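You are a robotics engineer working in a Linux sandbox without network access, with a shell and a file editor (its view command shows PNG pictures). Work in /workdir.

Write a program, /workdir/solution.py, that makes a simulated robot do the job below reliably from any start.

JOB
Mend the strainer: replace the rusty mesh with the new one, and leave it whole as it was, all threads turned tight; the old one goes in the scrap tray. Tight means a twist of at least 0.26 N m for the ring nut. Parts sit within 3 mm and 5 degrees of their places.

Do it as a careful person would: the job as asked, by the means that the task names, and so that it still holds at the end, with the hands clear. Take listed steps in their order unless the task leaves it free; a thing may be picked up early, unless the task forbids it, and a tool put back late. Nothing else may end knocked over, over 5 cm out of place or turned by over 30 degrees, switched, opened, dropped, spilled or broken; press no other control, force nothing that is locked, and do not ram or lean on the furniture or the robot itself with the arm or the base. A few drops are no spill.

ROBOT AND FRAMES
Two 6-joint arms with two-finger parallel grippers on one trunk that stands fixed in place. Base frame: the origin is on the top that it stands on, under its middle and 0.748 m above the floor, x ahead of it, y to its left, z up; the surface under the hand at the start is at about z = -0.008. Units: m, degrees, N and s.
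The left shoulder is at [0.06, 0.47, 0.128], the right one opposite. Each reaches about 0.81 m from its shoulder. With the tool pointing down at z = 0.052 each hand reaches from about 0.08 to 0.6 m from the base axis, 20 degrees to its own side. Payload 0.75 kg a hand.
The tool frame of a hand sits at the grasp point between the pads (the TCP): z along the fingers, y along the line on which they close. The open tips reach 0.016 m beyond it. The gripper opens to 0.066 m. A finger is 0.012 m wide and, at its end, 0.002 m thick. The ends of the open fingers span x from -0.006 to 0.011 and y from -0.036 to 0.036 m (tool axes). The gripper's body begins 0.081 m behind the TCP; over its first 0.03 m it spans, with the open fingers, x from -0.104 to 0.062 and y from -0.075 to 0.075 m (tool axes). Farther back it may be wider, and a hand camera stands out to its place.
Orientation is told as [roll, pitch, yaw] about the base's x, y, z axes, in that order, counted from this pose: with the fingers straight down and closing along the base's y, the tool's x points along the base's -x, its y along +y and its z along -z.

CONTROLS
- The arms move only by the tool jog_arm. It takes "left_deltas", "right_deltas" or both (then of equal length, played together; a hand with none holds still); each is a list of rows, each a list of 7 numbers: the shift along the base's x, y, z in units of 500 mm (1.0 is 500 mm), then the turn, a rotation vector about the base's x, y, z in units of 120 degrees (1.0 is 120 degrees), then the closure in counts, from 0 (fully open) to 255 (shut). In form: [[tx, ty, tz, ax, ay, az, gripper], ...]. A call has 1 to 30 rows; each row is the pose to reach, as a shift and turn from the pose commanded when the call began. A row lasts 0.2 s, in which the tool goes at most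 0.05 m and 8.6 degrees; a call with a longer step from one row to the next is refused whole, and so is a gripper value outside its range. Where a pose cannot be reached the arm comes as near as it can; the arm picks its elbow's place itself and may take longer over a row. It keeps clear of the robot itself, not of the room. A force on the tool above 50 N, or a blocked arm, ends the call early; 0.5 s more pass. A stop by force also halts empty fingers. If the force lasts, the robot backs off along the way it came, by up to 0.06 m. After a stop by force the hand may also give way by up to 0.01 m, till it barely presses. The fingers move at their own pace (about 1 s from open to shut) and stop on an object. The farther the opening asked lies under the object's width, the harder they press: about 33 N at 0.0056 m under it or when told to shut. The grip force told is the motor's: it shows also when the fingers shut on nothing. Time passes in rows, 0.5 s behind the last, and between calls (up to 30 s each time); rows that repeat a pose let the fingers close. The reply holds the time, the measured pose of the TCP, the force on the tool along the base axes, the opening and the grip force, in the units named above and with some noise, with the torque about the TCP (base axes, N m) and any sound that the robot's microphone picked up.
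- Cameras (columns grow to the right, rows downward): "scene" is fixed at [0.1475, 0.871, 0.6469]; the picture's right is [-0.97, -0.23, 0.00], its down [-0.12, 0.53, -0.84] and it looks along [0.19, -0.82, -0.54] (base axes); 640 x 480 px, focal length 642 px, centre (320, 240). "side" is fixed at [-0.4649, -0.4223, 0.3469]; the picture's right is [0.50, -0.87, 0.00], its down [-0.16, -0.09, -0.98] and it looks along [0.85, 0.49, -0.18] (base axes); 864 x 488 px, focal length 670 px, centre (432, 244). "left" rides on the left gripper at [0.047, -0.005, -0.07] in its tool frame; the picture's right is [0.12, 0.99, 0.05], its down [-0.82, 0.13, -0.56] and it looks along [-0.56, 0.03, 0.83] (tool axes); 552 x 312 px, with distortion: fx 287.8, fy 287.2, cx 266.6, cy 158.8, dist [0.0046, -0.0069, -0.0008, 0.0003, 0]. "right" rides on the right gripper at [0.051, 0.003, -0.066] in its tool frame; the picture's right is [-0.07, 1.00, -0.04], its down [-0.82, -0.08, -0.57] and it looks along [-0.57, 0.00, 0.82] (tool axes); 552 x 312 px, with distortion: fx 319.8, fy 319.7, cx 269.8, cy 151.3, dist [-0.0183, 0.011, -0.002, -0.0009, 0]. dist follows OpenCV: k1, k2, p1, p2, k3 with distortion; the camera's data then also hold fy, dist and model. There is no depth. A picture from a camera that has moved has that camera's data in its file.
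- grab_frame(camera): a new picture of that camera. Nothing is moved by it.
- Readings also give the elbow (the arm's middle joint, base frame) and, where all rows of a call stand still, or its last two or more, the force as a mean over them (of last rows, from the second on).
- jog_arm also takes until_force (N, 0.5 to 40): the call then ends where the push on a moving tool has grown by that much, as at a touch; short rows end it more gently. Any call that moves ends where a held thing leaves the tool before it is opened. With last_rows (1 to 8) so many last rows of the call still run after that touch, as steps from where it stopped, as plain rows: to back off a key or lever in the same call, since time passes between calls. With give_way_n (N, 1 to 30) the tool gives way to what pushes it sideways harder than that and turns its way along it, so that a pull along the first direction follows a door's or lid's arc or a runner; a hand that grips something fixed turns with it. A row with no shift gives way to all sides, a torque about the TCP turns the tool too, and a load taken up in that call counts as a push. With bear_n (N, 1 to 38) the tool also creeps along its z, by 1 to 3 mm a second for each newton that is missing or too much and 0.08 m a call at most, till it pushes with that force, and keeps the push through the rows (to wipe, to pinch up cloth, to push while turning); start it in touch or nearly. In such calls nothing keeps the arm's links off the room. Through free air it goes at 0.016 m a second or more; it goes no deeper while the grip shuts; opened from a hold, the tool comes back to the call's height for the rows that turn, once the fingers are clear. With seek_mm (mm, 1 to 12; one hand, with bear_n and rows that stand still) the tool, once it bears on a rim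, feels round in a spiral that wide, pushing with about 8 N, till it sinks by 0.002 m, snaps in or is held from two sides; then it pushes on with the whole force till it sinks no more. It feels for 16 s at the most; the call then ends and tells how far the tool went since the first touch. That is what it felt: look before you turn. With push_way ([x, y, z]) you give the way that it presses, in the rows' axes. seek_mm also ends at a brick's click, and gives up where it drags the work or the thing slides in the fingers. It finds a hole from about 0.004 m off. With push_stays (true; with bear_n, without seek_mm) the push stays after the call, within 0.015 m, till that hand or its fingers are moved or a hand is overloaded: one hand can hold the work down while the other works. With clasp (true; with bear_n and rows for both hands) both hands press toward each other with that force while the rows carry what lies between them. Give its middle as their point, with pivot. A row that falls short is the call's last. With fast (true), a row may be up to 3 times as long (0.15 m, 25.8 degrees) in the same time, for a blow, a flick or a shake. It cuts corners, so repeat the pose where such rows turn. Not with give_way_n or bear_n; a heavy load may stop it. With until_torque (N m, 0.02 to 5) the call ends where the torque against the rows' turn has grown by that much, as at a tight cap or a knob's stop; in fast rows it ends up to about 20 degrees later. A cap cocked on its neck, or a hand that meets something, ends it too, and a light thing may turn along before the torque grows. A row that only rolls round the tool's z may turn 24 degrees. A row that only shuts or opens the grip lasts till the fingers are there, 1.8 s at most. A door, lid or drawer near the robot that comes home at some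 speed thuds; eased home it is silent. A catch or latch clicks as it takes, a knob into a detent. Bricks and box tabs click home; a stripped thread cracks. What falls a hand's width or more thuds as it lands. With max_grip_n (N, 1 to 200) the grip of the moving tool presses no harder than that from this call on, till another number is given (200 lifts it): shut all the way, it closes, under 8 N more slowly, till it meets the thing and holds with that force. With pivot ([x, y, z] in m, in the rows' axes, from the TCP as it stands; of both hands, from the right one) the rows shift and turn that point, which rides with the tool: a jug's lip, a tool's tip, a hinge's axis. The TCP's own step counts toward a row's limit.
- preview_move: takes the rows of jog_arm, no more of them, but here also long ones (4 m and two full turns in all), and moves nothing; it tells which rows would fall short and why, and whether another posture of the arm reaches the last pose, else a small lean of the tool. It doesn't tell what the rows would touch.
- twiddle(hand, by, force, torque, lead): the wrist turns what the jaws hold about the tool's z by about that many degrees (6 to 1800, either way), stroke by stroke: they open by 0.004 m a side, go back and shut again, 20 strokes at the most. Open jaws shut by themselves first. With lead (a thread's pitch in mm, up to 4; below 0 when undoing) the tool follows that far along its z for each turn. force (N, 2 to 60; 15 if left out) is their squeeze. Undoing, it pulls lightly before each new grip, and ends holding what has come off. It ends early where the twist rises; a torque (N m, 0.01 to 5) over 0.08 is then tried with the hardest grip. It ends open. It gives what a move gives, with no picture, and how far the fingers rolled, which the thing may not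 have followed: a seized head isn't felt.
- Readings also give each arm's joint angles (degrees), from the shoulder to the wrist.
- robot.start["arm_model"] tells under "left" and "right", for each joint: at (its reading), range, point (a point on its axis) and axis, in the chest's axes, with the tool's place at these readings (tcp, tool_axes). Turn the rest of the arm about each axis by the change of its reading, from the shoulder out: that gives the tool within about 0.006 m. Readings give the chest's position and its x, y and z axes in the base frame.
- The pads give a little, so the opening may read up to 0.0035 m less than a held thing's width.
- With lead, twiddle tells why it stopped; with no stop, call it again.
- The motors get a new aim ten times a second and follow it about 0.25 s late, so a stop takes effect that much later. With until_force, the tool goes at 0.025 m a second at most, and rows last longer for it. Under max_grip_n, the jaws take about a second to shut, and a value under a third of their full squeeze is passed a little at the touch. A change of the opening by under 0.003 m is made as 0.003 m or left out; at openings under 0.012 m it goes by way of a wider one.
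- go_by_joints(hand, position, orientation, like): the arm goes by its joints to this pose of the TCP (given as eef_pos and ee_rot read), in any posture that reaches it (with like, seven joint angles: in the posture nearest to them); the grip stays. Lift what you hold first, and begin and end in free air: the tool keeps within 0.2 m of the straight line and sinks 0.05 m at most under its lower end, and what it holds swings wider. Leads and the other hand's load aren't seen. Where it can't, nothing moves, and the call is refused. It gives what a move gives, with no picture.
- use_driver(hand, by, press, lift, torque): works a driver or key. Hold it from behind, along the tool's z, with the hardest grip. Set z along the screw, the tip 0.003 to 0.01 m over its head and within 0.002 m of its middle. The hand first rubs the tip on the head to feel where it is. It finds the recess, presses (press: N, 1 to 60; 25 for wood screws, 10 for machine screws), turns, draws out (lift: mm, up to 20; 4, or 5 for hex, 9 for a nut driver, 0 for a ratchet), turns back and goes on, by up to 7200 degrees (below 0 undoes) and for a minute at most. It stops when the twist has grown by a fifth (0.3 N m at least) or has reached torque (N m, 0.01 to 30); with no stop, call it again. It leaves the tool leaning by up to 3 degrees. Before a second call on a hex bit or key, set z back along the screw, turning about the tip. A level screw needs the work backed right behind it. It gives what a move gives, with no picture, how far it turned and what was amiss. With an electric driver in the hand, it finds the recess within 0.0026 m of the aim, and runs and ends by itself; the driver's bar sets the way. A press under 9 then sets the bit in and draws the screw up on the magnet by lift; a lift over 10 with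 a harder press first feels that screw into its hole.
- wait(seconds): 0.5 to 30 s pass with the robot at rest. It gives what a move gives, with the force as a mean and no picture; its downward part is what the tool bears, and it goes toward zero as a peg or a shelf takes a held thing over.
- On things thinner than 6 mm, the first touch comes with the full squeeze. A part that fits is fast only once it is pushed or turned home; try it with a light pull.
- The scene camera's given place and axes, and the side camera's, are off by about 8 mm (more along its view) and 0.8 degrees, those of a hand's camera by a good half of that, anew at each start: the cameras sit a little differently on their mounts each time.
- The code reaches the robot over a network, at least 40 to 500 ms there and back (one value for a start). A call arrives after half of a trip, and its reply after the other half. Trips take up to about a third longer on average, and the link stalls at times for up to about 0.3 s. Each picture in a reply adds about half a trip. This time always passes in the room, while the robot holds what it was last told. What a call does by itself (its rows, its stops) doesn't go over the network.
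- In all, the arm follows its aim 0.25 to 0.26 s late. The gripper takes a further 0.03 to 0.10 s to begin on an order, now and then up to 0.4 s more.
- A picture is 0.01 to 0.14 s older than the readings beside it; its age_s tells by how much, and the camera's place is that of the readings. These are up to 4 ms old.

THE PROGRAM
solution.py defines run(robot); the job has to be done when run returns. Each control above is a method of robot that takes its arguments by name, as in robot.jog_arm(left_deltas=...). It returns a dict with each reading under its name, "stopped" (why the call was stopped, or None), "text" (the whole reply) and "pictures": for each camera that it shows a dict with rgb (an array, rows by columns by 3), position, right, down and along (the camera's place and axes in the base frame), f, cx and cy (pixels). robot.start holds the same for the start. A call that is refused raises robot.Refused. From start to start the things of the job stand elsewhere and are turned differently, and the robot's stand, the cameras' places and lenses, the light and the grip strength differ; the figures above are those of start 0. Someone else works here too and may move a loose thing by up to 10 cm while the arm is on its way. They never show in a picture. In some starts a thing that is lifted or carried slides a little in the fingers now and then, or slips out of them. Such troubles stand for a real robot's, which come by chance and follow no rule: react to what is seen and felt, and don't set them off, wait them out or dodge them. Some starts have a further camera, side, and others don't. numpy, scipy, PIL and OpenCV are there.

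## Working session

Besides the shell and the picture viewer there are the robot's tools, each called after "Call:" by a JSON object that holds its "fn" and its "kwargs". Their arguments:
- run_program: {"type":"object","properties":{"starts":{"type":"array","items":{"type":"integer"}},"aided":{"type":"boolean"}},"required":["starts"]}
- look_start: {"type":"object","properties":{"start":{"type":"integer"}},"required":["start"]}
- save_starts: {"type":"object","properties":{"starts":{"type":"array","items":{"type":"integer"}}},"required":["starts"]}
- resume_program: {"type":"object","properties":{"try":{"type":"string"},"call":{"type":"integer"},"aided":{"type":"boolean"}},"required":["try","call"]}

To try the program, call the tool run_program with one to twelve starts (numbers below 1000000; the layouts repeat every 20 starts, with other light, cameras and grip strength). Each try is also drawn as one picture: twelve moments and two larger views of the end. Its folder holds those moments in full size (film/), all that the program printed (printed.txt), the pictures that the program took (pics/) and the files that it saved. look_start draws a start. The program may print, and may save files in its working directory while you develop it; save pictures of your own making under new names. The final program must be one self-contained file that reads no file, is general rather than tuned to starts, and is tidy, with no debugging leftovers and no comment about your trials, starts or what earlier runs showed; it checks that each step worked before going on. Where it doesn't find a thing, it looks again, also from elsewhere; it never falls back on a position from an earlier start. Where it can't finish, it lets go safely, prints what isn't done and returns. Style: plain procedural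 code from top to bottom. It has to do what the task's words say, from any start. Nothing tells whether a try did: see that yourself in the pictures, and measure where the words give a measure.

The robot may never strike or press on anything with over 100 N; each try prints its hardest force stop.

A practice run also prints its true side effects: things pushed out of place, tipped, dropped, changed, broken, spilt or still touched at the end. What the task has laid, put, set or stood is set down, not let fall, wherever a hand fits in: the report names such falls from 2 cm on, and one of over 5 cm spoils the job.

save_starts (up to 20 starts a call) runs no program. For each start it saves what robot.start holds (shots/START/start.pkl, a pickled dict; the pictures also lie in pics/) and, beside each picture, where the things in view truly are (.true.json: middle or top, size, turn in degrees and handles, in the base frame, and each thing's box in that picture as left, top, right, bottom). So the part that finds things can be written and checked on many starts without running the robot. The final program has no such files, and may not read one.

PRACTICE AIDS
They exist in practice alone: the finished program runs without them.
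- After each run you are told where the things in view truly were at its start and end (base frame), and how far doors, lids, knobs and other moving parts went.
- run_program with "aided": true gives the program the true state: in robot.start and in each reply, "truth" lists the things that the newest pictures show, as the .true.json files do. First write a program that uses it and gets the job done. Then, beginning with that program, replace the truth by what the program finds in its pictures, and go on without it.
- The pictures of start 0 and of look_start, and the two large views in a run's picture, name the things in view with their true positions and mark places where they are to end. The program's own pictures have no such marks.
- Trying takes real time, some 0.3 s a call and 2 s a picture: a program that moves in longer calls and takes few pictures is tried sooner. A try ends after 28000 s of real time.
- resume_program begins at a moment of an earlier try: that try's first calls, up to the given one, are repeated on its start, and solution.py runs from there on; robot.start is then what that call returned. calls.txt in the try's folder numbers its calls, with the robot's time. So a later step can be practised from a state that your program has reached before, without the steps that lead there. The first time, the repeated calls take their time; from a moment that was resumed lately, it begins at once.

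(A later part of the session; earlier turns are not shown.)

```bash
cd /workdir; cat v3/a_motion.py; ls runs | tail -14
```

```text
import itertools
import types

import cv2
import numpy as np
from scipy.optimize import least_squares
from scipy.spatial.transform import Rotation

# Lengths are in millimetres and angles in degrees throughout.
HANDS = ("left", "right")
OTHER, SIDE = {"left": "right", "right": "left"}, {"left": 1, "right": -1}
JOINTS = [0, 1, 3, 4, 5, 6]
DOWN = np.diag([-1.0, 1.0, -1.0])
UP = np.array([0.0, 0.0, 1.0])
WRIST_REACH = 597.0
WIDE = 66.0

# A joint's aim leads its reading by its sag, and by its friction in the way that it runs.
SAG = np.array([0, -1.2, -0.46, 0, 0, 0])
FRICTION = np.array([0.12, 1.05, 0.32, 0.05, 0.13, 0.12])
STIFFNESS = np.array([750, 4600, 4000, 180, 650, 180])  # N mm for each degree of lead

S = types.SimpleNamespace()


class Trouble(Exception):
    """A step went wrong."""


# ---------------------------------------------------------------- geometry

def turn(vector):
    return Rotation.from_rotvec(vector, degrees=True).as_matrix()


def turn_of(matrix):
    return Rotation.from_matrix(matrix).as_rotvec(degrees=True)


def about_z(angle):
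    return turn([0, 0, angle])


def norm(vector):
    return float(np.linalg.norm(vector))


def wrap(angle, period=360):
    return (angle + period / 2) % period - period / 2


def bearing(vector):
    return float(np.degrees(np.arctan2(vector[1], vector[0])))


def spots_round(middle, circles, first=0.0):
    """Places on level circles (radius, count), each from this bearing on."""
    return [middle + radius * about_z(first + 360 * index / count)[:, 0] for radius, count in circles for index in range(count)]


def turn_onto(a, b):
    """The shortest turn that takes one direction to another."""
    axis = np.cross(a, b)
    return turn(axis * np.degrees(np.arctan2(norm(axis), a @ b)) / max(norm(axis), 1e-9))


def posture(yaw, tilt=0.0):
    """Tool axes: fingers down, tilted forward toward the yaw, with the camera behind them."""
    return about_z(yaw) @ turn([0, -tilt, 0]) @ DOWN


def yaw_of(R):
    return bearing(R[:, 1]) - 90


# ---------------------------------------------------------------- arm model

def arm_model(start, hand):
    data = start["arm_model"][hand]
    chest = np.array(start["chest position"])
    axes = np.array(data["axis"])[JOINTS]
    return types.SimpleNamespace(
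        at=np.array(data["at"])[JOINTS],
        points=(np.array(data["point"])[JOINTS] + chest) * 1000,
        axes=axes / np.linalg.norm(axes, axis=1)[:, None],
        tcp=(np.array(data["tcp"]) + chest) * 1000,
        tool=Rotation.from_matrix(np.array(data["tool_axes"]).T).as_matrix())


def forward(hand, angles):
    """Tool place, tool axes and Jacobian (per radian) at these joint angles."""
    arm = S.arm[hand]
    R, t, axes, points = np.eye(3), np.zeros(3), [], []
    for axis, point, step in zip(arm.axes, arm.points, turn(arm.axes * (angles - arm.at)[:, None])):
        axes.append(R @ axis)
        points.append(R @ point + t)
        t, R = t + R @ (point - step @ point), R @ step
    p = R @ arm.tcp + t
    return p, R @ arm.tool, np.hstack([np.cross(axes, p - np.array(points)), axes]).T


def inverse(hand, p, R, angles):
    angles = np.array(angles, float)
    weight = np.array([1, 1, 1, 1000, 1000, 1000.0])
    for _ in range(40):
        p0, R0, J = forward(hand, angles)
        error = np.r_[p - p0, np.radians(turn_of(R @ R0.T))] * weight
        if np.abs(error).max() < 0.005:
            break
        J = J * weight[:, None]
        step = np.degrees(np.linalg.solve(J.T @ J + np.eye(6), J.T @ error))
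        angles += step * min(1, 15 / max(np.abs(step).max(), 1e-9))
    return angles


def shoulder(hand):
    return S.arm[hand].points[1]


def outward(hand, p):
    return bearing(p - shoulder(hand))


def stretch(hand, p, R=DOWN):
    """Distance from the shoulder to the wrist with the tool at this pose."""
    arm = S.arm[hand]
    length = (arm.tcp - arm.points[4]) @ arm.tool[:, 2]
    return norm(p - length * R[:, 2] - shoulder(hand))


# ---------------------------------------------------------------- readings

def read_pose(hand):
    angles = S.reply[hand + "_ee_rot"]
    return np.array(S.reply[hand + "_eef_pos"]) * 1000, Rotation.from_euler("xyz", angles, degrees=True).as_matrix() @ DOWN


def read_joints(hand):
    return inverse(hand, *read_pose(hand), np.array(S.reply[hand + "_joint angles"])[JOINTS])


def place(hand):
    return read_pose(hand)[0]


def opening(hand):
    return S.reply[hand + "_width"] * 1000


def support(hand):
    """Upward force on the tool."""
    return S.reply[hand + "_contact_force"][2]


def twist(hand):
    """Torque about the tool's axis, anticlockwise seen from above."""
    return -read_pose(hand)[1][:, 2] @ S.reply[hand + "_ft_torque"]


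def wrist(hand):
    """How far the wrist is rolled from its middle, anticlockwise seen from above."""
    angles = read_joints(hand)
    return angles[5] * np.sign(forward(hand, angles)[2][5, 5])


def lean(hand, p):
    """How the hand truly leans from its reading; that swings with the arm."""
    swing = about_z(outward(hand, p))
    return swing @ S.lean[hand] @ swing.T


def as_true(hand, p, R):
    return lean(hand, p) @ R @ about_z(S.skew[hand])


def as_read(hand, p, R):
    return lean(hand, p).T @ R @ about_z(-S.skew[hand])


def tool_axes(hand):
    return as_true(hand, *read_pose(hand))


# ---------------------------------------------------------------- moving

def fell_short():
    return "out of reach" in S.reply["text"]


def lead(hand):
    angles = read_joints(hand)
    return inverse(hand, *S.aim[hand], angles) - angles


def play(hand, poses):
    """Aim the hand at these poses, one row each, and note how much of each joint's friction is taken up."""
    angles, extra = read_joints(hand), lead(hand)
    for first in range(0, len(poses), 30):
        p0, R0 = S.aim[hand]
        part = poses[first:first + 30]
        rows = [[*((p - p0) / 500).tolist(), *(turn_of(R @ R0.T) / 120).tolist(), S.closure[hand]] for p, R in part]
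        S.reply = S.robot.jog_arm(**{hand + "_deltas": rows})
        S.aim[hand] = part[-1]
        if S.reply["stopped"]:
            S.aim[hand] = forward(hand, read_joints(hand) + 0.3 * SAG)[:2]
            raise Trouble("the %s arm was stopped: %s" % (hand, S.reply["stopped"]))
        if fell_short():
            S.aim[hand] = forward(hand, read_joints(hand) + SAG + S.strain[hand])[:2]
            return
    moved = read_joints(hand) - angles
    strained = np.clip(S.strain[hand] + lead(hand) - extra, -FRICTION, FRICTION)
    S.strain[hand] = np.where(np.abs(moved) > np.maximum(0.07, FRICTION / 4), np.sign(moved) * FRICTION, strained)


def glide(hand, p, R, step=30.0):
    """Go straight to a pose (R: true axes), giving each joint the lead that it needs."""
    p = np.array(p, float)
    R = as_read(hand, p, R)
    if stretch(hand, p, R) > WRIST_REACH:
        raise Trouble("a pose is out of reach")
    p0, R0 = read_pose(hand)
    swing = turn_of(R @ R0.T)
    count = int(max(1, np.ceil(norm(p - p0) / step), np.ceil(norm(swing) / 6)))
    mark = angles = read_joints(hand)
    strain, aims = S.strain[hand], []
    for part in np.arange(1, count + 1) / count:
        before, angles = angles, inverse(hand, p0 + part * (p - p0), turn(part * swing) @ R0, angles)
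        runs = np.abs(angles - mark) > 0.12
        strain, mark = np.where(runs, np.sign(angles - mark) * FRICTION, strain), np.where(runs, angles, mark)
        aims += [angles + SAG + strain] if aims else [before + SAG + strain, angles + SAG + strain]
    poses = [S.aim[hand]]
    for aim in aims:
        (pa, Ra), (pb, Rb, _) = poses[-1], forward(hand, aim)
        swing = turn_of(Rb @ Ra.T)
        count = int(max(1, np.ceil(norm(pb - pa) / 48), np.ceil(norm(swing) / 8.3)))
        poses += [(pa + part * (pb - pa), turn(part * swing) @ Ra) for part in np.arange(1, count + 1) / count]
    play(hand, poses[1:] + poses[-1:])
    S.strain[hand] = strain
    S.aim[hand] = forward(hand, read_joints(hand) + 0.88 * lead(hand) + 0.12 * (SAG + strain))[:2]


def tip(hand):
    """The point that has to be placed, in the tool's axes."""
    return S.held[hand].origin if S.held[hand] else np.zeros(3)


def miss(hand, p, R):
    return place(hand) - p + (tool_axes(hand) - R) @ tip(hand)


def creep(hand, p, R):
    """One short step toward a pose; rather than reverse the sticky shoulder, the tool pitches a little."""
    angles = read_joints(hand)
    step = inverse(hand, p, as_read(hand, p, R), angles) - angles
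    _, axes, J = forward(hand, angles)
    pitch = np.linalg.pinv(J) @ np.r_[np.cross(axes @ tip(hand), J[3:, 1]), J[3:, 1]]
    if abs(step[1]) < 0.6 * abs(pitch[1]) and np.sign(step[1]) * S.strain[hand][1] < FRICTION[1] / 2:
        step -= pitch * step[1] / pitch[1]
    uptake = np.where(np.abs(step) > 0.05, np.sign(step) * FRICTION - S.strain[hand], 0)
    play(hand, [forward(hand, angles + lead(hand) + step + uptake)[:2]] * 2)


def settle(hand, p, R, across=0.7, height=1.5):
    """Move until the reading is at the pose."""
    for _ in range(7):
        off, askew = miss(hand, p, R), norm(turn_of(tool_axes(hand) @ R.T))
        if norm(off[:2]) < across and abs(off[2]) < height and askew < 1:
            return
        if norm(off) > 8 or askew > 2.5 or abs(support(hand)) > 6:
            glide(hand, p, R, 10)
        else:
            creep(hand, p, R)


def nudge(hand, rise=0.0, rows=2):
    """Raise or lower the aim, whatever the tool meets."""
    p, R = S.aim[hand]
    play(hand, [(p + rise * UP, R)] * rows)


def feel(hand, p, R, force, step=2.0):
    """Creep straight down to a place; tells whether this force held the tool up before it."""
    for _ in range(int((place(hand)[2] - p[2]) / step + force + 8)):
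        height = place(hand)[2]
        if support(hand) > 5:
            nudge(hand, -max(1.5, (force - support(hand)) / 4))
        else:
            creep(hand, np.r_[p[:2], height - step], R)
        if place(hand)[2] < p[2]:
            return False
        if support(hand) > force + 8 * max(0, height - place(hand)[2] - 0.6):
            return True
    return support(hand) > 5


def ease(hand):
    """Stop pushing or pulling."""
    for _ in range(5):
        if abs(support(hand) - 1) > 3.5:
            nudge(hand, (support(hand) - 1) / 2.5)


def grip(hand, width):
    """Set the opening and read it; that reading, not a stop for a lost hold, tells what the fingers have met."""
    S.closure[hand] = int(round(255 * (1 - width / WIDE)))
    try:
        nudge(hand)
    except Trouble as trouble:
        if "left the tool" not in str(trouble):
            raise
        rest(hand)
    return opening(hand)


def rest(hand):
    """Aim the joints at where they are, so that the tool neither pushes nor creeps on."""
    play(hand, [forward(hand, read_joints(hand) + SAG)[:2]])
    S.strain[hand] = np.zeros(6)


def roll(hand, angle, step=20.0, rise=0.0, press=0.0):
    """Turn the wrist alone, anticlockwise seen from above; first press straight down so many newtons harder."""
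    angles = read_joints(hand)
    J = forward(hand, angles)[2]
    start = angles + lead(hand) - press * J[2] / STIFFNESS
    change = np.degrees(np.linalg.pinv(J)[:, 2] * rise)
    change[5] += angle * np.sign(J[5, 5])
    parts = np.linspace(0, 1, 1 + int(max(1, np.ceil(abs(angle) / step))))
    play(hand, [forward(hand, start + part * change)[:2] for part in parts])
055_start411
055_start412
062_start406
062_start6003
062_start6007
062_start6012
062_start6100
062_start6105
062_start6114
062_start6115
062_start6201
062_start6212
062_start6308
062_start6318
```

```bash
cd /workdir; cat v3/f_handle.py; tail -60 runs/062_start6115/out.txt | cut -c1-200
```

```text
# ---------------------------------------------------------------- handling parts

MEETING = np.array([200.0, 0.0, 265.0])


def upright(hand, spot, R):
    """The tool pose near these axes at which the held part stands on a spot; with none, the TCP is there."""
    held = S.held[hand]
    if not held:
        return spot, R
    R = turn_onto(R @ held.axes[:, 2], UP) @ R
    return spot - R @ held.origin, R


def seize(hand, name, origin, axes, awry=False):
    """Shut the fingers on a part that has this pose. A plug held by its spigot, the wider end, is held awry."""
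    kind = PARTS[name]
    p, R = place(hand), tool_axes(hand)
    excess = grip(hand, 0) - kind.width
    if abs(excess) > 4:
        grip(hand, kind.gape)
        raise Trouble("the fingers missed the %s" % name)
    origin, axes = between_pads(R.T @ (origin - p), R.T @ axes)
    awry = awry or name == "plug" and excess > 1
    S.held[hand] = types.SimpleNamespace(name=name, stack=dict(kind.carried), origin=origin, axes=axes, awry=awry)
    S.loose.pop(name, None)


def release(hand):
    """Let the held part go and rise clear of it."""
    kind = PARTS[S.held[hand].name]
    ease(hand)
    p, R, top = place(hand), tool_axes(hand), hull(S.held[hand].stack, *held_pose(hand))[:, 2].max()
    S.held[hand] = None
    grip(hand, kind.gape)
    glide(hand, drawn_in(hand, np.r_[p[:2], top + 30], R), R, 10)


def close_in(hand, name, foot, R):
    """The last step before a grip: the plug's short handle is found by touching the disc under it."""
    if name == "plug":
        grip(hand, 20)
        if not feel(hand, foot + 18 * UP, R, 6):
            raise Trouble("the fingers did not meet the plug")


def take(hand, name, tilt=0.0):
    """Pick up a loose part."""
    kind = PARTS[name]
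    fit = find_standing(hand, name)
    above = fit.origin + (kind.height + 35) * UP
    R = stance(hand, fit.origin + kind.hold * UP, kind.gape, max(tilt, tilt_for(hand, above)), but=[name])
    travel(hand, above, R)
    for height, across in ((kind.height + 25, 2), (kind.height + 12, 1.2), (kind.hold, 0.8), (kind.hold, 1.2)):
        fit.axes = np.eye(3)
        fit = follow(watch(hand), name, fit, 30 if height > kind.height + 10 else 7)
        settle(hand, fit.origin + height * UP, R, across)
        if height > kind.height + 20:
            grip(hand, kind.gape)
    close_in(hand, name, fit.origin, R)
    seize(hand, name, fit.origin, np.eye(3))
    watch(hand)
    glide(hand, place(hand) + 30 * UP, R, 10)
    watch(hand)
    if S.held[hand].awry:
        raise Trouble("the %s stood upside down" % name)


def take_lying(hand, name, fit):
    """Pick up a lying part by one end: a plug with the finger tips at its disc, a mesh with them on the ground."""
    kind, middle = PARTS[name], middle_of(name, fit)
    lack, yaw, tilt, bank = lying_stance(hand, name, fit)
    print("lying", name, middle, yaw, tilt, bank, lack)  # DBG
    if lack > 32:
        raise Trouble("the hand does not get at the lying %s" % name)
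    R = lying_axes(yaw, tilt, bank)
    travel(hand, middle - 30 * about_z(yaw)[:, 0] - 85 * R[:, 2], R)
    grip(hand, kind.gape)
    for distance, above in ((45, 0), (18, 4), (3, 7)):
        fit = follow(watch(hand), name, fit, 10 + distance / 2)
        yaw += wrap(bearing(fit.axes[:, 2]) - yaw, 180)
        R, way = lying_axes(yaw, tilt, bank), about_z(yaw)[:, 0]
        if name == "plug":
            offset = 1.5 * fit.axes[:, 2] - 17 * R[:, 2]
        else:
            offset = (tilt / 7 - 22) * way + 11 * np.cross(way, R[:, 1]) + above * UP
        p = middle_of(name, fit) + offset - distance * R[:, 2]
        settle(hand, p, R, 1.5)
    fit = follow(watch(hand), name, fit, 10)
    print("last", fit.score, *fit.stack, tool_axes(hand).T @ (middle_of(name, fit) - place(hand)))  # DBG
    grip(hand, 1.55 * kind.width)
    if name == "plug":
        creep(hand, p + 4 * R[:, 2], R)
        seize(hand, name, fit.origin, fit.axes)
    elif feel(hand, p - 25 * UP, R, 5):
        ease(hand)
        seize(hand, name, middle_of(name, fit) + way * kind.height / 2, turn_onto(UP, -way), awry=True)
    else:
        raise Trouble("the fingers did not get down to the %s" % name)
    glide(hand, place(hand) - 60 * R[:, 2], R, 10)
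    watch(hand)


def ready_place(hand):
    return MEETING + [35, 175 * SIDE[hand], 0]


def detect_offer(view, stack, origin, axes, reach):
    """The part that the other hand holds out, within this reach of a guess."""
    def merit(fit):
        return fit.score - 0.02 * norm(fit.origin - origin) / reach - 0.12 * norm(fit.axes[:, 2] - axes[:, 2])

    places = [entry for z in np.linspace(-0.5, 0.5, 5) * reach for entry in scan(view, stack, origin + z * axes[:, 2], axes, reach, axes[:, :2])]
    fits = close_fits(view, stack, places + [(1, origin, axes)], (4, 4, 6, 2.5, 2.5, 0.01), 0)
    if not fits:
        raise Trouble("the %s hand does not see what is held out" % view.hand)
    return max(fits + along_ray(view, max(fits, key=merit), 0), key=merit)


def reach_for_offer(hand, stack, origin, axes, facing, depths):
    """Bring the TCP to these depths along a part that is held out; it goes on only where two looks agree."""
    fit = detect_offer(watch(hand), stack, origin, axes, 55)
    for _ in range(10):
        R = turn_onto(facing[:, 2], fit.axes[:, 2]) @ facing
        settle(hand, fit.origin + R @ [15 if depths[0] < -30 else 0, 0, depths[0]], R, 1.5, 1.5)
        before, fit = fit, detect_offer(watch(hand), stack, fit.origin, fit.axes, 30 if depths[0] < -20 else 8)
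        print("apart", depths[0], fit.score, tool_axes(hand).T @ (fit.origin - place(hand)))  # DBG
        depths = depths[1:] if norm(fit.origin - before.origin) < 4 + abs(depths[0]) / 8 else depths
        if not depths:
            return fit
    raise Trouble("the %s hand does not get to what is held out" % hand)


def hand_over(giver, name):
    """One hand holds a part out sideways, foot first; the other grips that end and draws it out of the fingers or off its plug."""
    taker, held, shape = OTHER[giver], S.held[giver], PARTS[name].shape
    toward, foot = np.array([0.0, SIDE[giver], 0.0]), held.stack[shape]
    if held.name == name:
        stack, depths = ({"upturned plug": 0}, [-50, -30, -18, -10]) if name == "plug" else ({"mesh end": 0}, [-50, -25, -8, 7])
    else:
        stack, depths = {shape: 0, "plug": -foot}, [-50, -25, -8, 4, 13]
    offer = posture(-90 * SIDE[giver], 35) if shape == "mesh" and held.awry else DOWN
    offer, facing = turn_onto(offer @ held.axes[:, 2], toward) @ offer, turn_onto(-UP, toward) @ DOWN
    grip(taker, WIDE)
    for hand in (giver, taker):
        travel(hand, ready_place(hand), DOWN)
    S.at_work = set(HANDS)
    try:
        glide(giver, MEETING - offer @ (held.origin + foot * held.axes[:, 2]), offer)
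        glide(taker, MEETING - 85 * toward + 30 * facing[:, 0], facing)
        watch(giver)
        origin, axes = held_pose(giver)
        fit = reach_for_offer(taker, stack, origin + foot * axes[:, 2], axes, facing, depths)
        seize(taker, name, fit.origin + PARTS[name].height * fit.axes[:, 2], fit.axes @ DOWN)
        if held.name == name:
            S.held[giver] = None
            grip(giver, WIDE)
        glide(taker, place(taker) - 45 * fit.axes[:, 2], tool_axes(taker), 3)
        del held.stack[shape]
    finally:
        for hand in (taker, giver):
            glide(hand, ready_place(hand), DOWN)
    for hand in HANDS:
        watch(hand)


def find_standing(hand, name):
    """Find a loose part; one that lies is first stood up."""
    for _ in range(3):
        take_turn(hand)
        grip(hand, WIDE)
        fit = find_part(hand, name)
        if stands(fit):
            return fit
        set_aside(OTHER[hand])
        take_turn(hand)
        take_lying(hand, name, fit)
        set_aside(hand)
    raise Trouble("the %s does not stay upright" % name)


def set_aside(hand):
    """Stand what the hand holds on the board; what it holds awry is passed to the other hand for that."""
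    if S.held[hand] and S.held[hand].awry:
        hand_over(hand, S.held[hand].name)
        hand = OTHER[hand]
    if S.held[hand]:
        take_turn(hand)
        put_down(hand, free_spot(hand, S.held[hand].name))


def put_down(hand, spot):
    """Stand the held part on a spot."""
    name = S.held[hand].name
    kind = PARTS[name]
    R = stance(hand, spot + kind.hold * UP, kind.gape, but=["tray"] if name == "old mesh" else [])
    spot = spot - min(S.held[hand].stack.values()) * UP
    travel(hand, *upright(hand, spot + 35 * UP, R))
    watch(hand)
    glide(hand, *upright(hand, spot + 12 * UP, R), 10)
    if not feel(hand, *upright(hand, spot - 20 * UP, R), 6):
        raise Trouble("the %s found no footing" % name)
    S.loose[name] = S.last_seen[name] = held_pose(hand)[0]
    release(hand)


def head_stance(hand, height):
    """Tool axes for work on the head, with its pipes to either side of the picture where the reach allows."""
    p = S.head[hand] + height * UP
    tilt = tilt_for(hand, p)
    offset = wrap(S.heading[hand] + 90 - outward(hand, p), 180)
    return posture(outward(hand, p) + (0 if tilt else offset), tilt)


def hover(hand, height, R, across=0.7):
    """Bring the held part's foot, or else the TCP, onto the head's axis at this height."""
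    for _ in range(4):
        settle(hand, *upright(hand, S.head[hand] + height * UP, R), across)
        view = watch(hand)
        sight_head(view)
        off = upright(hand, S.head[hand] + height * UP, R)[0] - place(hand)
        if norm(off[:2]) < across + 0.2 and abs(off[2]) < 2.5:
            break
    return view


def come_over(hand, height, R):
    travel(hand, *upright(hand, S.head[hand] + height * UP, R))
    sight_head(watch(hand), (5, 5, 4, 1, 1, 4))
    hover(hand, height, R, 1.5)


def lift_off(hand, name):
    """Draw the uppermost part off the head."""
    kind = PARTS[name]
    foot = S.stack[kind.shape]
    grip(hand, WIDE)
    find_head(hand)
    R = head_stance(hand, foot + kind.hold + kind.draw)
    come_over(hand, foot + kind.height + 28, R)
    grip(hand, kind.gape)
    hover(hand, foot + kind.hold, R, 0.9)
    close_in(hand, name, S.head[hand] + foot * UP, R)
    seize(hand, name, S.head[hand] + foot * UP, np.eye(3))
    p = place(hand)
    glide(hand, p + 12 * UP, R, 3)
    for _ in range(6):
        if place(hand)[2] < p[2] + 8:
            nudge(hand, 3)
    view, rise = watch(hand), place(hand)[2] - p[2]
    fits = [track(view, {"head": 0}, S.head[hand] + z * UP, about_z(S.heading[hand]), (2, 2, 1.5, 1, 1, 3)) for z in (0, rise)]
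    print("lift", name, rise, support(hand), *[x for fit in fits for x in (fit.score, fit.origin - S.head[hand])])  # DBG
    if rise < 8 or best(fits).origin[2] > S.head[hand][2] + 0.6 * rise:
        feel(hand, p - 3 * UP, R, 6)
        release(hand)
        raise Trouble("the %s does not come off" % name)
    set_stage(kind.stage - 1)
    for _ in range(3):
        rest_of_way = S.head[hand][2] + foot + kind.draw - held_pose(hand)[0][2]
        if rest_of_way > 7:
            glide(hand, drawn_in(hand, np.r_[p[:2], place(hand)[2] + rest_of_way], R), R, 6)
            watch(hand)


def pass_gate(hand, before, behind, leeway, R):
    """Line the held part up at one height and lower it past another; where it catches, try a little to the side."""
    if held_pose(hand)[0][2] > S.head[hand][2] + before + 15:
        feel(hand, *upright(hand, S.head[hand] + (before + 4) * UP, R), 7, 5)
    for offset in spots_round(np.zeros(3), ((0, 1), (leeway, 5), (1.9 * leeway, 8))):
        hover(hand, before, R, 0.6)
        feel(hand, *upright(hand, S.head[hand] + offset + (behind - 1) * UP, R), 8)
        print("gate", S.held[hand].name, held_pose(hand)[0] - S.head[hand], behind)  # DBG
        if held_pose(hand)[0][2] < S.head[hand][2] + behind:
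            return
    raise Trouble("the %s does not go in" % S.held[hand].name)


def carry_height(name):
    """The TCP's height over the board when it holds this part just clear of the head."""
    kind = PARTS[name]
    return SEATS[kind.shape] + kind.hold + kind.draw


def can_seat(hand, name):
    """Whether the hand holds this part in such a way that it can bring it upright over the head."""
    if not S.held[hand] or S.held[hand].name != name:
        return False
    p, R = upright(hand, S.head[hand] + (carry_height(name) - PARTS[name].hold) * UP, head_stance(hand, carry_height(name)))
    return stretch(hand, p, as_read(hand, p, R)) < WRIST_REACH - 2


def seat(hand, name):
    """Lower the held part onto the head and push it home."""
    kind = PARTS[name]
    home = SEATS[kind.shape]
    find_head(hand, yaw_of(head_stance(hand, carry_height(name))))
    R = head_stance(hand, carry_height(name))
    come_over(hand, home + kind.draw, R)
    for before, behind, leeway in kind.gates:
        pass_gate(hand, home + before, home + behind, leeway, R)
    if not feel(hand, *upright(hand, S.head[hand] + (home - 8) * UP, R), 8):
        raise Trouble("the %s missed its seat" % name)
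    feel(hand, place(hand) - 15 * UP, tool_axes(hand), kind.push)
    print("seat", name, held_pose(hand)[0] - S.head[hand])  # DBG
    set_stage(kind.stage)
    release(hand)
#0 survey t 0.00 L 0 M 0
skew left 2.00 [72.9 15.6 -1.4] [-2.9  2.1  0.7]
skew right -1.77 [ 72.6 -16.2  -0.9] [-1.4 -2.1  0.9]
confirm [  99.7 -245.6   40.4] 0.39 0.32 True (array([  99. , -244.7,   38.6]), np.float64(0.3857847249732827), np.float64(0.3245455385609107), np.True_)
#1 open_up t 47.40 L 11 M 14
palm [ 0.  -0.2 76.2]
grip [0.2 0.7 0.2] -0.15
grip [ 0.8  0.3 -0.4] -0.16
grip [ 0.   0.7 -0.2] -0.10
grip [0.7 1.2 0.2] 0.26
grip [-0.5 -1.   0.6] 0.19
lift bowl 11.10 -3.10 0.36 [ 0.4 -0.6  0.3] 0.16 [0.1 2.5 7.4]
#2 draw_plug t 276.80 L 38 M 170
lift plug 9.60 -3.40 0.23 [-0.1 -0.  -0.1] 0.23 [-0.3 -0.   0.4]
#3 free_old_mesh t 305.20 L 44 M 186
gauge old mesh 0.03 True -8.50 2.47
apart -50 0.34 [-13.7   0.3  44. ]
apart -25 0.33 [ 0.4 -0.9 24.8]
apart -8 0.35 [-0.5 -0.8  6.7]
apart 4 0.34 [-1.2 -0.4 -4.6]
apart 13 0.36 [ -0.8  -0.1 -13.2]
#4 scrap t 355.30 L 54 M 203
#5 fit_part new mesh t 385.60 L 59 M 223
gate new mesh [-0.5 -0.  50.3] 52
seat new mesh [-0.3  1.3 47.6]
gauge new mesh 0.42 True 1.91 0.63
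#6 fit_part plug t 435.10 L 72 M 258
gate plug [-0.8  2.5 98.7] 100.50
seat plug [ 0.6 -1.6 90.4]
gauge plug 0.24 True 1.85 2.58
#7 press_plug t 482.00 L 79 M 295
gauge plug 0.22 True 1.66 2.36
#8 fit_part bowl t 523.20 L 84 M 327
gate bowl [-0.1 -0.4 95. ] 98
   !! 593.90 right fit_part/seat/pass_gate/feel/creep stopped in row 2 (right hand): the force on the tool passed its limit at 120 N (the readings are from after the stop); the commanded pose is now t
Trouble: the right arm was stopped: stopped in row 2 (right hand): the force on the tool passed its limit at 120 N (the readings are from after the stop); the commanded pose is now the measured one.
Trouble: the strainer is nowhere to be seen.
Trouble: the strainer is nowhere to be seen.
Trouble: the strainer is nowhere to be seen.
Trouble: the strainer is nowhere to be seen.
Trouble: the strainer is nowhere to be seen.
Not done: fit the bowl.
Not done: tighten the ring nut.
#9 clear_hands t 778.90 L 178 M 468
```

```bash
cd /workdir; cat v3/d_room.py; cat tr.py; cat v3/dbg.py; cat v3/pre.py
```

```text
# ---------------------------------------------------------------- getting about

# The hand as boxes in the tool's axes: x from and to, half width beyond the half opening or in all, height over the TCP.
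FINGER_BOXES = [(-12, 14, 12, -16), (-22, 20, 28, 5), (-30, 24, 38, 35)]
BODY_BOXES = [(25, 66, 25, 58), (-35, 35, 75, 81), (-104, 62, 40, 81), (-50, 50, 50, 150)]

# The robot's mast, which leans back, and its foot as upright cylinders (place, radius, top).
MAST = [(np.array([x, 0.0, 0.0]), 25, 1000) for x in (0, -30, -60)]
MAST_FOOT = (np.zeros(3), 52, 100)


def floor(hand):
    return S.head[hand][2] if hand in S.head else 0.0


def obstacles(hand, but=()):
    """What is known to stand about, as upright cylinders (place, radius, top)."""
    found = [MAST_FOOT]
    found += [(p, PARTS[name].radius, p[2] + PARTS[name].height) for name, p in S.loose.items() if name not in but]
    if S.tray is not None and "tray" not in but:
        found.append((S.tray, 70, S.tray[2] + 18))
    if S.head and "head" not in but:
        seer = hand if hand in S.head else next(iter(S.head))
        head, pipe = S.head[seer], about_z(S.heading[seer])[:, 0]
        top = max(foot + z for name, foot in S.stack.items() for _, _, z in SHAPES[name]["solids"])
        found += [(head, 29, head[2] + top), *[(head + side * 48 * pipe, 20, head[2] + 42) for side in (-1, 1)]]
    return found


def clearance(p, R, gape, others):
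    """The least gap between the hand and these obstacles."""
    boxes = [(x0, x1, half + gape / 2, z) for x0, x1, half, z in FINGER_BOXES] + BODY_BOXES
    points = np.vstack([np.mgrid[x0:x1:9j, -half:half:9j, -z:-z:1j].reshape(3, -1).T for x0, x1, half, z in boxes]) @ R.T + p
    return min(np.maximum(np.linalg.norm((points - spot)[:, :2], axis=1) - radius, points[:, 2] - top).min()
               for spot, radius, top in others + MAST)


def stance(hand, p, gape, tilt=0.0, but=()):
    """The tool axes that leave the hand most room at this place."""
    others = obstacles(hand, but)

    def merit(offset):
        yaw = outward(hand, p) + offset
        short = max(0, stretch(hand, p + 35 * UP, posture(yaw, tilt)) - WRIST_REACH + 10)
        return min(clearance(p, posture(yaw, tilt), gape, others), 25) - 5 * short - abs(offset) / 30

    return posture(outward(hand, p) + max(range(-105, 106, 15), key=merit), tilt)


def tilt_for(hand, p):
    """The least tilt at which the hand reaches this place."""
    for tilt in range(0, 46, 2):
        if stretch(hand, p, as_read(hand, p, posture(outward(hand, p), tilt))) < WRIST_REACH - 12:
            return tilt
    raise Trouble("the %s hand does not reach that far" % hand)


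def drawn_in(hand, p, R):
    """This place, or the nearest one toward the shoulder that the hand reaches."""
    way = about_z(outward(hand, p))[:, 0]
    while stretch(hand, p, as_read(hand, p, R)) > WRIST_REACH - 5:
        p = p - 3 * way
    return p


def held_pose(hand):
    p, R = place(hand), tool_axes(hand)
    return p + R @ S.held[hand].origin, R @ S.held[hand].axes


def hull(stack, origin, axes):
    """Points round the ends of a placed stack's solids."""
    rims = [rim(radius, foot + z, 16)[0] for name, foot in stack.items() for radius, *ends in SHAPES[name]["solids"] for z in ends]
    return np.vstack(rims) @ axes.T + origin


def safe_height(hand, a, b):
    """The height at which the hand and its load, even if that slides, pass over all that stands between two places."""
    hang, held = 16.0, S.held[hand]
    if held:
        hang = max(hang, place(hand)[2] - hull(held.stack, *held_pose(hand))[:, 2].min() + 0.2 * PARTS[held.name].height)
    height, way = floor(hand) + PARTS["new mesh"].height + hang, (b - a)[:2]
    for spot, radius, top in obstacles(hand):
        gap = norm((spot - a)[:2] - way * np.clip((spot - a)[:2] @ way / max(way @ way, 1e-6), 0, 1)) - radius
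        if gap < 135:
            height = max(height, top + hang if gap < 70 else top - 55)
    return height + 16


def travel(hand, p, R):
    """Go to a pose over the top of everything."""
    p0, R0 = place(hand), tool_axes(hand)
    swing = wrap(yaw_of(R) - outward(hand, p)) - wrap(yaw_of(R0) - outward(hand, p0)) + outward(hand, p) - outward(hand, p0)
    if norm((p - p0)[:2]) > 15 or abs(swing) > 20:
        height = safe_height(hand, p0, p)
        a, b = [drawn_in(hand, np.r_[q[:2], max(height, q[2])], Q) for q, Q in ((p0, R0), (p, R))]
        if a[2] > p0[2] + 4:
            glide(hand, a, R0, 15)
        if abs(swing) > 150:
            between = posture(yaw_of(R0) + swing / 2)
            glide(hand, drawn_in(hand, (a + b) / 2, between), between)
        glide(hand, b, R)
        if norm(b - p) < 1:
            return
    glide(hand, p, R, 15)


def withdraw(hand):
    """Move the hand out of the other's way."""
    p = shoulder(hand) * [1, 0.7, 0] + [150, 0, 240]
    travel(hand, p, posture(outward(hand, p)))


def take_turn(hand):
    """Give this hand the work place to itself."""
    for other in S.at_work - {hand}:
        withdraw(other)
    S.at_work = {hand}
"""tr.py RUN:START m0 m1 : moves and looks"""
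exec(open('/workdir/v3/pre.py').read())
L=load(sys.argv[1]); M=load(sys.argv[1],'moves'); a,b=int(sys.argv[2]),int(sys.argv[3]); names=sys.argv[4].split(',') if len(sys.argv)>4 else []
f1=lambda v:','.join('%.1f'%x for x in v); f0=lambda v:','.join('%.0f'%x for x in v)
last=None
for i in range(a,min(b,len(M)+1)):
    for j,l in enumerate(L):
        if l['move']==i:
            best={}
            for f in l['fits']:
                k=tuple(f['stack'])
                if k not in best or f['score']>best[k]['score']: best[k]=f
            print('\n  L%d'%j,*['%s %.2f d%s a%s;'%(k[0],f['score'],f1(f['origin']-f['guess']),f1(f['axes'][:2,2]*57)) for k,f in best.items()],*['T:%s %s z%.0f y%.0f t%d'%(t['name'][-4:],f0(np.array(t['centre'][:2])*1000),t['foot_top_z'][0]*1000,t['yaw'],t['tilt']) for t in l['truth'] or [] if any(n in t['name'] for n in names)],end=''); last=None
    if i==len(M): break
    m=M[i]; h=m['head'] if m['head'] is not None else 0; by='/'.join(m['by'].split('/')[-3:])
    if by==last and ('creep' in by): print(' | %s/%.0f'%(f1((m['p'] if m['foot'] is None else m['foot'])-h),m['F'][2]),m['heard'] or '',end='')
    elif by==last and 'turn_ring' in by: print(' | %.0f %.1f F%.0f T%.2f'%(m['q1'][5],(m['p']-h)[2],m['F'][2],m['tw']),m['heard'] or '',end='')
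    else: print('\n%d'%i,m['hand'][0],by,f1(m['p']-h),'y%.0f'%yaw_of(m['R']),'F',f0(m['F']),'w%.1f'%m['w'],'' if m['foot'] is None else 'foot '+f1(m['foot']-h),m['heard'] or '',m['stopped'] or '',end='')
    last=by
print()


import pickle, copy, sys, zlib, base64, traceback
np.set_printoptions(suppress=True, precision=1, linewidth=200)
LOG, MOVES, STEPS, TRUTH, CALLS = [], [], [], {}, [0]
def _who():
    f, o = sys._getframe(2), []
    while f and f.f_code.co_name not in ('attempt', 'run'):
        if not f.f_code.co_name.startswith(('_', '<')): o.append(f.f_code.co_name)
        f = f.f_back
    return '/'.join(o[::-1])
def _state(): return copy.deepcopy({k: x for k, x in vars(S).items() if k not in ('robot', 'reply')})
def _reply(): return {k: x for k, x in S.reply.items() if k not in ('pictures', 'truth', 'arm_model')}
def _truth(r):
    for t in r.get('truth') or []: TRUTH[t['name']] = dict(t, t=r.get('t'))
def look(hand):
    r = S.robot.grab_frame(camera=hand); _truth(r)
    v = make_view(hand, r['pictures'][hand], opening(hand))
    pic = dict(v.picture); pic['rgb'] = cv2.imencode('.jpg', pic['rgb'], [cv2.IMWRITE_JPEG_QUALITY, 97, cv2.IMWRITE_JPEG_SAMPLING_FACTOR, cv2.IMWRITE_JPEG_SAMPLING_FACTOR_444])[1]
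    LOG.append(dict(hand=hand, picture=pic, width=opening(hand), truth=r.get('truth'), reply=_reply(), tag=_who(), state=_state(), fits=[], move=len(MOVES)))
    v.log = LOG[-1]
    return v
_track = track
def track(view, stack, origin, axes, spread, pivot=0.0):
    f = _track(view, stack, origin, axes, spread, pivot)
    if hasattr(view, 'log'): view.log['fits'].append(dict(by=_who().split('/')[-1], stack=dict(stack), guess=origin, origin=f.origin, axes=f.axes, score=f.score, seen=f.seen, eye=view.eye, cam=view.axes))
    return f
_play = play
def play(hand, poses):
    q0, l0, a0 = read_joints(hand), lead(hand), S.aim[hand][0]
    try: _play(hand, poses)
    finally:
        MOVES.append(dict(hand=hand, q0=q0, l0=l0, q1=read_joints(hand), l1=lead(hand), n=len(poses), t=S.reply['t'], F=S.reply[hand + '_contact_force'], T=S.reply[hand + '_ft_torque'], tw=twist(hand), by=_who(), w=opening(hand), heard=S.reply.get('heard'), stopped=S.reply['stopped'], p=place(hand), R=tool_axes(hand), head=S.head.get(hand), aim=S.aim[hand][0], foot=held_pose(hand)[0] if S.held[hand] else None))
        if S.reply['stopped'] or S.reply.get('heard'): print('   !!', S.reply['t'], hand, _who(), S.reply['stopped'], S.reply.get('heard'))
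_attempt = attempt
def attempt(step, *arguments):
    STEPS.append(dict(state=_state(), reply=_reply(), look=len(LOG), move=len(MOVES), name=step.__name__, args=arguments))
    if RESUME and len(STEPS) <= RESUME[0]: return
    if len(STEPS) > STOP: raise SystemError('stop')
    print('#%d' % (len(STEPS) - 1), step.__name__, *arguments[:2], 't', S.reply['t'], 'L', len(LOG), 'M', len(MOVES))
    return _attempt(step, *arguments)
_begin = begin
def begin(robot):
    if RESUME: vars(S).update(pickle.loads(zlib.decompress(base64.b64decode(RESUME[1])))); S.robot = robot
    else: _begin(robot)
_run = run
_print = print
OUT = []
def print(*a): OUT.append(' '.join('%.2f' % x if isinstance(x, float) else str(x) for x in a))
def run(robot):
    try: _run(robot)
    except Exception: OUT.append('END ' + (traceback.format_exc()[-500:] if sys.exc_info()[0] is not SystemError else ""))
    finally:
        for n, x in (('log', LOG), ('moves', MOVES), ('steps', STEPS)): pickle.dump(x, open(n + '.pkl', 'wb'))
        open('out.txt', 'w').write('\n'.join(OUT) + '\n')
        _print('\n'.join(o[:300] for o in OUT if o.startswith(('Trouble', 'END', 'Not done'))), 'steps', len(STEPS), 't', S.reply['t'], 'L', len(LOG), 'M', len(MOVES))
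import sys,glob,json,pickle,copy,os
sys.path.insert(0,'/workdir')
for _f in sorted(glob.glob('/workdir/v3/[a-z]_*.py')): exec(compile(open(_f).read(),_f,'exec'))
from mont import mont
np.set_printoptions(suppress=True,linewidth=200,precision=1)
def load(run,what='log'): return pickle.load(open(glob.glob('/workdir/runs/%s/%s.pkl'%(run.replace(':','_start'),what))[0],'rb'))
def picture(l):
    p=dict(l['picture'])
    if p['rgb'].ndim<3: p['rgb']=cv2.imdecode(p['rgb'],1)
    return p
def restore(l):
    vars(S).update(copy.deepcopy(l['state'])); S.reply=l['reply']; return make_view(l['hand'],picture(l),l['width'])
def big(rgb,s): return cv2.resize(rgb,None,fx=s,fy=s,interpolation=cv2.INTER_CUBIC)
def draw(im,uv,col,s,r=1):
    for u in np.reshape(uv,(-1,2)):
        if np.isfinite(u).all() and abs(u).max()<3000: cv2.circle(im,tuple(np.round(((u+.5)*s-.5)*8).astype(int)),int(8*r),col,-1,cv2.LINE_AA,3)
def label(im,t,y=14): cv2.putText(im,str(t),(3,y),0,.45,(255,0,255),1,cv2.LINE_AA); return im
def shown(l,s=1,fits=True):
    v=restore(l); im=big(v.picture['rgb'],s); best={}
    for f in l.get('fits',[]) if fits else []:
        k=tuple(f['stack'])
        if k not in best or f['score']>best[k]['score']: best[k]=f
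    for j,(f,c) in enumerate(zip(best.values(),((0,255,0),(0,255,255),(255,255,0),(255,0,0)))):
        v.eye,v.axes=f['eye'],f['cam']; draw(im,outline(v,f['stack'],f['origin'],f['axes'])[1],c,s,.8); label(im,'%s %.2f'%('+'.join(f['stack']),f['score']),30+14*j)
    return im
```

```bash
cd /workdir; python3 tr.py 062:6115 327 385 bowl,head | cut -c1-600; cat v3/c_shapes.py
```

```text
  L83 head 0.24 d-0.0,0.0,0.0 a0.0,-0.2; plug 0.22 d-0.0,-0.4,1.7 a-1.7,1.6; T:bowl 285,21 z6 y-24 t0 T:head 169,-29 z6 y-98 t0
327 l withdraw/travel/glide 35.6,351.8,238.0 y-43 F 2,-2,2 w40.0   
328 r find_standing/grip/nudge 37.4,-299.0,233.3 y43 F 2,2,1 w66.0   
329 r gaze/travel/glide 104.7,5.9,166.7 y65 F -4,-5,-3 w66.0   
  L84 bowl 0.37 d0.7,-0.5,-2.1 a0.1,0.8; T:bowl 285,21 z6 y-24 t0 T:head 169,-29 z6 y-98 t0
330 r take/travel/glide 116.9,50.6,130.7 y65 F -2,-7,-2 w66.0   
  L85 bowl 0.37 d-1.1,0.2,0.7 a0.1,0.7; T:bowl 285,21 z6 y-24 t0 T:head 169,-29 z6 y-98 t0
331 r take/settle/creep 115.6,48.9,119.9 y65 F 4,7,1 w66.0    | 115.2,48.4,123.7/-3 
333 r take/grip/nudge 115.2,48.4,123.7 y65 F -0,-1,-2 w66.0   
  L86 bowl 0.37 d-0.0,-0.0,-0.1 a0.1,0.7; T:bowl 285,21 z6 y-24 t0 T:head 169,-29 z6 y-98 t0
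334 r take/settle/glide 115.6,50.1,115.4 y65 F 2,5,2 w66.0   
335 r take/settle/creep 115.6,49.1,105.3 y65 F 3,6,1 w66.0    | 114.9,48.4,105.8/-2  | 115.4,48.2,109.9/-2 
  L87 bowl 0.36 d-0.0,0.3,-0.2 a0.1,0.8; T:bowl 285,21 z6 y-24 t0 T:head 169,-29 z6 y-98 t0
338 r take/settle/glide 113.9,50.4,39.6 y65 F 1,1,0 w66.0   
339 r take/settle/creep 115.3,48.7,35.6 y65 F 3,7,-0 w66.0    | 115.1,48.9,41.2/-2 
  L88 bowl 0.33 d-1.4,0.7,1.2 a0.3,1.0; T:bowl 285,21 z6 y-24 t0 T:head 169,-29 z6 y-98 t0
341 r take/settle/creep 115.1,50.2,44.0 y64 F 1,3,-1 w66.0    | 113.7,49.7,41.5/0 
343 r seize/grip/nudge 112.1,49.5,41.3 y65 F 1,2,-0 w38.0   
  L89 bowl 0.36 d1.9,0.8,12.5 a-1.4,-0.1; T:bowl 283,21 z6 y-23 t0 T:head 169,-29 z6 y-98 t0
344 r fit_part/take/glide 111.8,48.2,62.2 y65 F -0,-1,-4 w38.0 foot 113.6,48.6,21.7  
  L90 bowl 0.37 d1.1,-0.5,-2.3 a-0.1,2.0; T:bowl 283,20 z27 y-24 t1 T:head 169,-29 z6 y-98 t0
  L91 bowl 0.36 d1.2,-0.5,-0.4 a-0.1,2.0; T:bowl 283,20 z27 y-24 t1 T:head 169,-29 z6 y-98 t0
345 r gaze/travel/glide 102.8,30.8,189.1 y65 F -2,-5,-3 w38.0 foot 104.2,30.7,146.4  
346 r gaze/travel/glide -27.4,-98.2,200.5 y-8 F 1,4,0 w38.0 foot -25.8,-99.6,157.8  
  L92 bowl 0.32 d0.4,0.1,-0.1 a0.8,0.4; head 0.33 d2.0,-1.7,-1.3 a-0.5,0.2; T:bowl 143,-126 z165 y-97 t1 T:head 169,-29 z6 y-98 t0
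347 r come_over/travel/glide -5.4,0.7,197.1 y-9 F -0,-6,-3 w38.0 foot -2.8,-0.3,154.4  
348 r come_over/travel/glide -2.5,1.1,177.0 y-9 F -0,1,1 w38.0 foot 0.1,0.3,134.3  
  L93 bowl 0.35 d-0.1,-1.2,-0.1 a0.1,-0.1; head 0.32 d-0.6,0.3,0.5 a0.1,-0.2; T:bowl 169,-29 z139 y-97 t1 T:head 169,-29 z6 y-98 t0
  L94 bowl 0.35 d-0.2,-1.2,-0.0 a0.0,0.1; head 0.32 d0.0,0.0,0.0 a-0.0,-0.0; T:bowl 169,-29 z139 y-97 t1 T:head 169,-29 z6 y-98 t0
349 r pass_gate/feel/creep -2.0,1.5,171.5 y-9 F 1,1,1 w38.0 foot 0.8,0.3,128.7   | -1.1,-0.5,122.7/1  | 0.4,0.5,117.9/1  | 0.1,-0.2,113.3/1 
353 r hover/settle/creep -2.5,1.0,152.5 y-9 F -1,0,2 w38.0 foot 0.2,0.0,109.7  
  L95 bowl 0.31 d-0.1,-1.3,-0.0 a0.0,-0.1; head 0.32 d-0.5,0.4,0.3 a0.0,0.1; T:bowl 168,-29 z115 y-97 t1 T:head 169,-29 z6 y-98 t0
354 r hover/settle/creep -3.5,0.4,152.0 y-8 F -1,-5,-2 w38.0 foot -0.7,-0.9,109.2   | -0.4,-0.5,109.2/-2  | 1.2,0.7,110.7/-2  | -0.4,0.1,109.3/1 
  L96 bowl 0.29 d-0.2,-1.2,-0.0 a0.2,0.1; head 0.32 d0.0,0.3,0.2 a-0.0,0.0; T:bowl 167,-28 z115 y-97 t0 T:head 169,-29 z6 y-98 t0
358 r pass_gate/feel/creep -2.9,0.6,149.9 y-8 F -0,-0,0 w38.0 foot -0.2,-0.7,107.0   | -0.4,-0.3,104.4/1  | -0.3,-0.2,102.3/1  | 0.1,0.9,102.5/3  | 0.3,-0.4,98.3/0  | 0.5,0.4,97.6/1  | -0.1,-0.4,95.0/1  | -0.5,-0.2,87.7/-1  | 0.2,0.3,82.8/0  | -0.1,-0.7,77.9/1  | 0.3,0.3,73.8/0  | 0.1,0.5,70.1/0 
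370 r hover/settle/creep -3.4,0.8,110.7 y-9 F 1,0,1 w38.0 foot -0.6,-0.2,67.8   | 0.4,0.8,67.5/-0  | -0.2,-0.4,67.3/-1 
  L97 bowl 0.33 d-0.2,-1.2,-0.0 a-0.0,0.1; head 0.36 d-0.2,0.3,0.0 a-0.2,0.0; T:bowl 167,-29 z74 y-97 t1 T:head 169,-29 z6 y-98 t0
373 r pass_gate/feel/creep -2.8,-0.7,106.8 y-9 F 1,1,1 w38.0 foot -0.2,-1.7,64.0   | -0.2,0.1,62.5/-1  | -0.0,1.4,61.5/1  | 0.4,0.6,59.5/1  | 4.4,7.5,64.6/-1 thud
378 r recover/grip/nudge 1.8,7.9,108.0 y-9 F -0,-2,-2 w65.6   
379 r recover/glide 4.0,12.6,191.8 y-9 F 1,0,-2 w65.6   
380 r gaze/travel/glide 2.3,-35.1,221.0 y76 F 0,3,-0 w65.6   
  L98 head 0.01 d-1.3,-2.3,1.3 a0.2,-1.1; T:bowl 106,-3 z0 y33 t92 T:head 86,-153 z6 y-87 t0
381 r gaze/travel/glide -2.3,-49.3,245.6 y76 F 1,2,-2 w65.6   
  L99 T:bowl 106,-3 z0 y33 t92 T:head 86,-153 z6 y-87 t0
382 r gaze/travel/glide -0.1,-42.3,234.7 y76 F 0,1,2 w65.6   
  L100 T:bowl 106,-3 z0 y33 t92 T:head 86,-153 z6 y-87 t0
383 r gaze/travel/glide -24.9,-138.2,236.6 y76 F 1,4,2 w65.6   
  L101 T:bowl 106,-3 z0 y33 t92 T:head 86,-153 z6 y-87 t0
384 r gaze/travel/glide 74.1,-94.7,231.2 y63 F -2,-3,-3 w65.6   

# Each part as rims (radius, height, points), flanks (radius, from, to, points) and opaque cylinders, from its foot up.
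SHAPES = {
    "head": dict(rims=[], flanks=[], solids=[(22.5, 40, 56)]),
    "neck": dict(rims=[(20.1, 56.2, 48), (22.9, 56.4, 48), (26.8, 41.2, 40)], flanks=[], solids=[]),
    "post": dict(rims=[(6.7, 60.4, 24)], flanks=[], solids=[(8.2, 46, 58.5)]),
    "mesh": dict(rims=[(12.5, 54.5, 36), (8.6, 54, 28), (12.5, 0.4, 36), (8.6, 1, 28)], flanks=[(12.5, 0, 55, 12)], solids=[(12.4, 1, 54)]),
    "mesh end": dict(rims=[(12.5, 0.6, 36), (8.6, 1, 28), (12.5, 5, 36)], flanks=[(12.5, 0, 40, 14)], solids=[(12.4, 1, 54)]),
    "plug": dict(rims=[(14.5, 9, 48), (13.6, 11, 32), (6.5, 22, 24)], flanks=[], solids=[(14.5, 8, 9), (6.5, 9, 22)]),
    "bare plug": dict(rims=[(8, 0.3, 24), (14.3, 8.3, 32), (14.3, 10.7, 32), (6.7, 21.6, 20)], flanks=[(8.2, 0, 8, 5), (7.1, 11, 22, 7)],
                      solids=[(8, 0.3, 8.3), (14.3, 8.3, 10.7), (6.7, 10.7, 21.6)]),
    "upturned plug": dict(rims=[(6.7, 0.4, 20), (14.3, 11.3, 32), (14.3, 13.7, 32), (8, 21.7, 24)], flanks=[(7.1, 0, 11, 7), (8.2, 14, 22, 5)],
                          solids=[(6.7, 0.4, 11.3), (14.3, 11.3, 13.7), (8, 13.7, 21.7)]),
    "bowl": dict(rims=[(9.1, 83.7, 36), (5.1, 94.2, 20), (3.7, 95.7, 20)], flanks=[(5.2, 85, 94, 5)],
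                 solids=[(9.1, 79.6, 83.7), (5, 83.7, 94.2), (17, 10, 76)]),
    "ring": dict(rims=[(28.4, 19.2, 72), (20.6, 19.2, 48), (28.4, 0.3, 48)], flanks=[], solids=[(28.4, 0.3, 19.2)]),
    "knob": dict(rims=[(24.1, 12.1, 48), (21.6, 16.2, 48), (24.1, -0.5, 48)], flanks=[(24.1, 0, 12, 4)],
                 solids=[(24.1, -0.5, 12.1), (21.6, 12.1, 16.2)]),
}
SEATS = {"head": 0, "neck": 0, "post": 0, "mesh": 46, "plug": 93, "bowl": 50, "ring": 46.8, "knob": 134}

# What shows on the head as it is built up.
BARE, MESHED, PLUGGED, WHOLE = range(4)
STAGES = [("neck", "post"), ("neck", "mesh"), ("neck", "mesh", "plug"), ("ring", "bowl", "knob")]


def set_stage(stage):
    S.stage, S.stack = stage, {name: SEATS[name] for name in ("head", *STAGES[stage])}


def describe(shape, stage, colour, patch, radius, height, hold, width, gape, draw, gates, push, stack=None, carried=None):
    """stage: what it makes of the head; patch: circles (radius, height) on which its colour shows; hold: height of the grip;
    width, gape: openings that hold it and pass it; draw: lift that frees it from the head;
    gates: tight places on its way down (height over its seat before and behind, sideways play);
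    push: force that takes it home; stack, carried: what belongs to it when it stands and when it hangs."""
    stack, carried = stack or {shape: 0}, carried or {shape: 0}
    return types.SimpleNamespace(**locals())


PARTS = {
    "bowl": describe("bowl", WHOLE, "red", [(17, 100)], 29, 100, 43, 38, WIDE, 83, [(60, 48, 2.5), (18, 4, 1.5)], 14,
                     {"bowl": 0, "ring": 0, "knob": 84}, {"bowl": 0, "ring": -3, "knob": 84}),
    "plug": describe("plug", PLUGGED, "blue", [(9, 7), (9, 13)], 15, 23, 33, 13.6, 40, 30, [(14, 7.5, 1)], 24),
    "old mesh": describe("mesh", MESHED, "rust", [(8, 16), (8, 33)], 13, 55, 40, 23.4, 48, 30, [(19, 6, 1)], 8),
    "new mesh": describe("mesh", MESHED, "white", [(8, 25), (10.6, 54)], 13, 55, 40, 23.4, 48, 30, [(19, 6, 1)], 8),
}

# Parts that have fallen over: the shapes that they show, each with how far its axis is from upright,
# their patch then, and the share of it that has to have their colour.
LYING = {
    "mesh": types.SimpleNamespace(slants={"mesh": 90}, patch=[(8, 16), (8, 39)], share=0.7),
    "plug": types.SimpleNamespace(slants={"bare plug": 51, "upturned plug": 58}, patch=[(5, 2), (12, 10), (12, 12), (5, 20)], share=0.85),
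}
```

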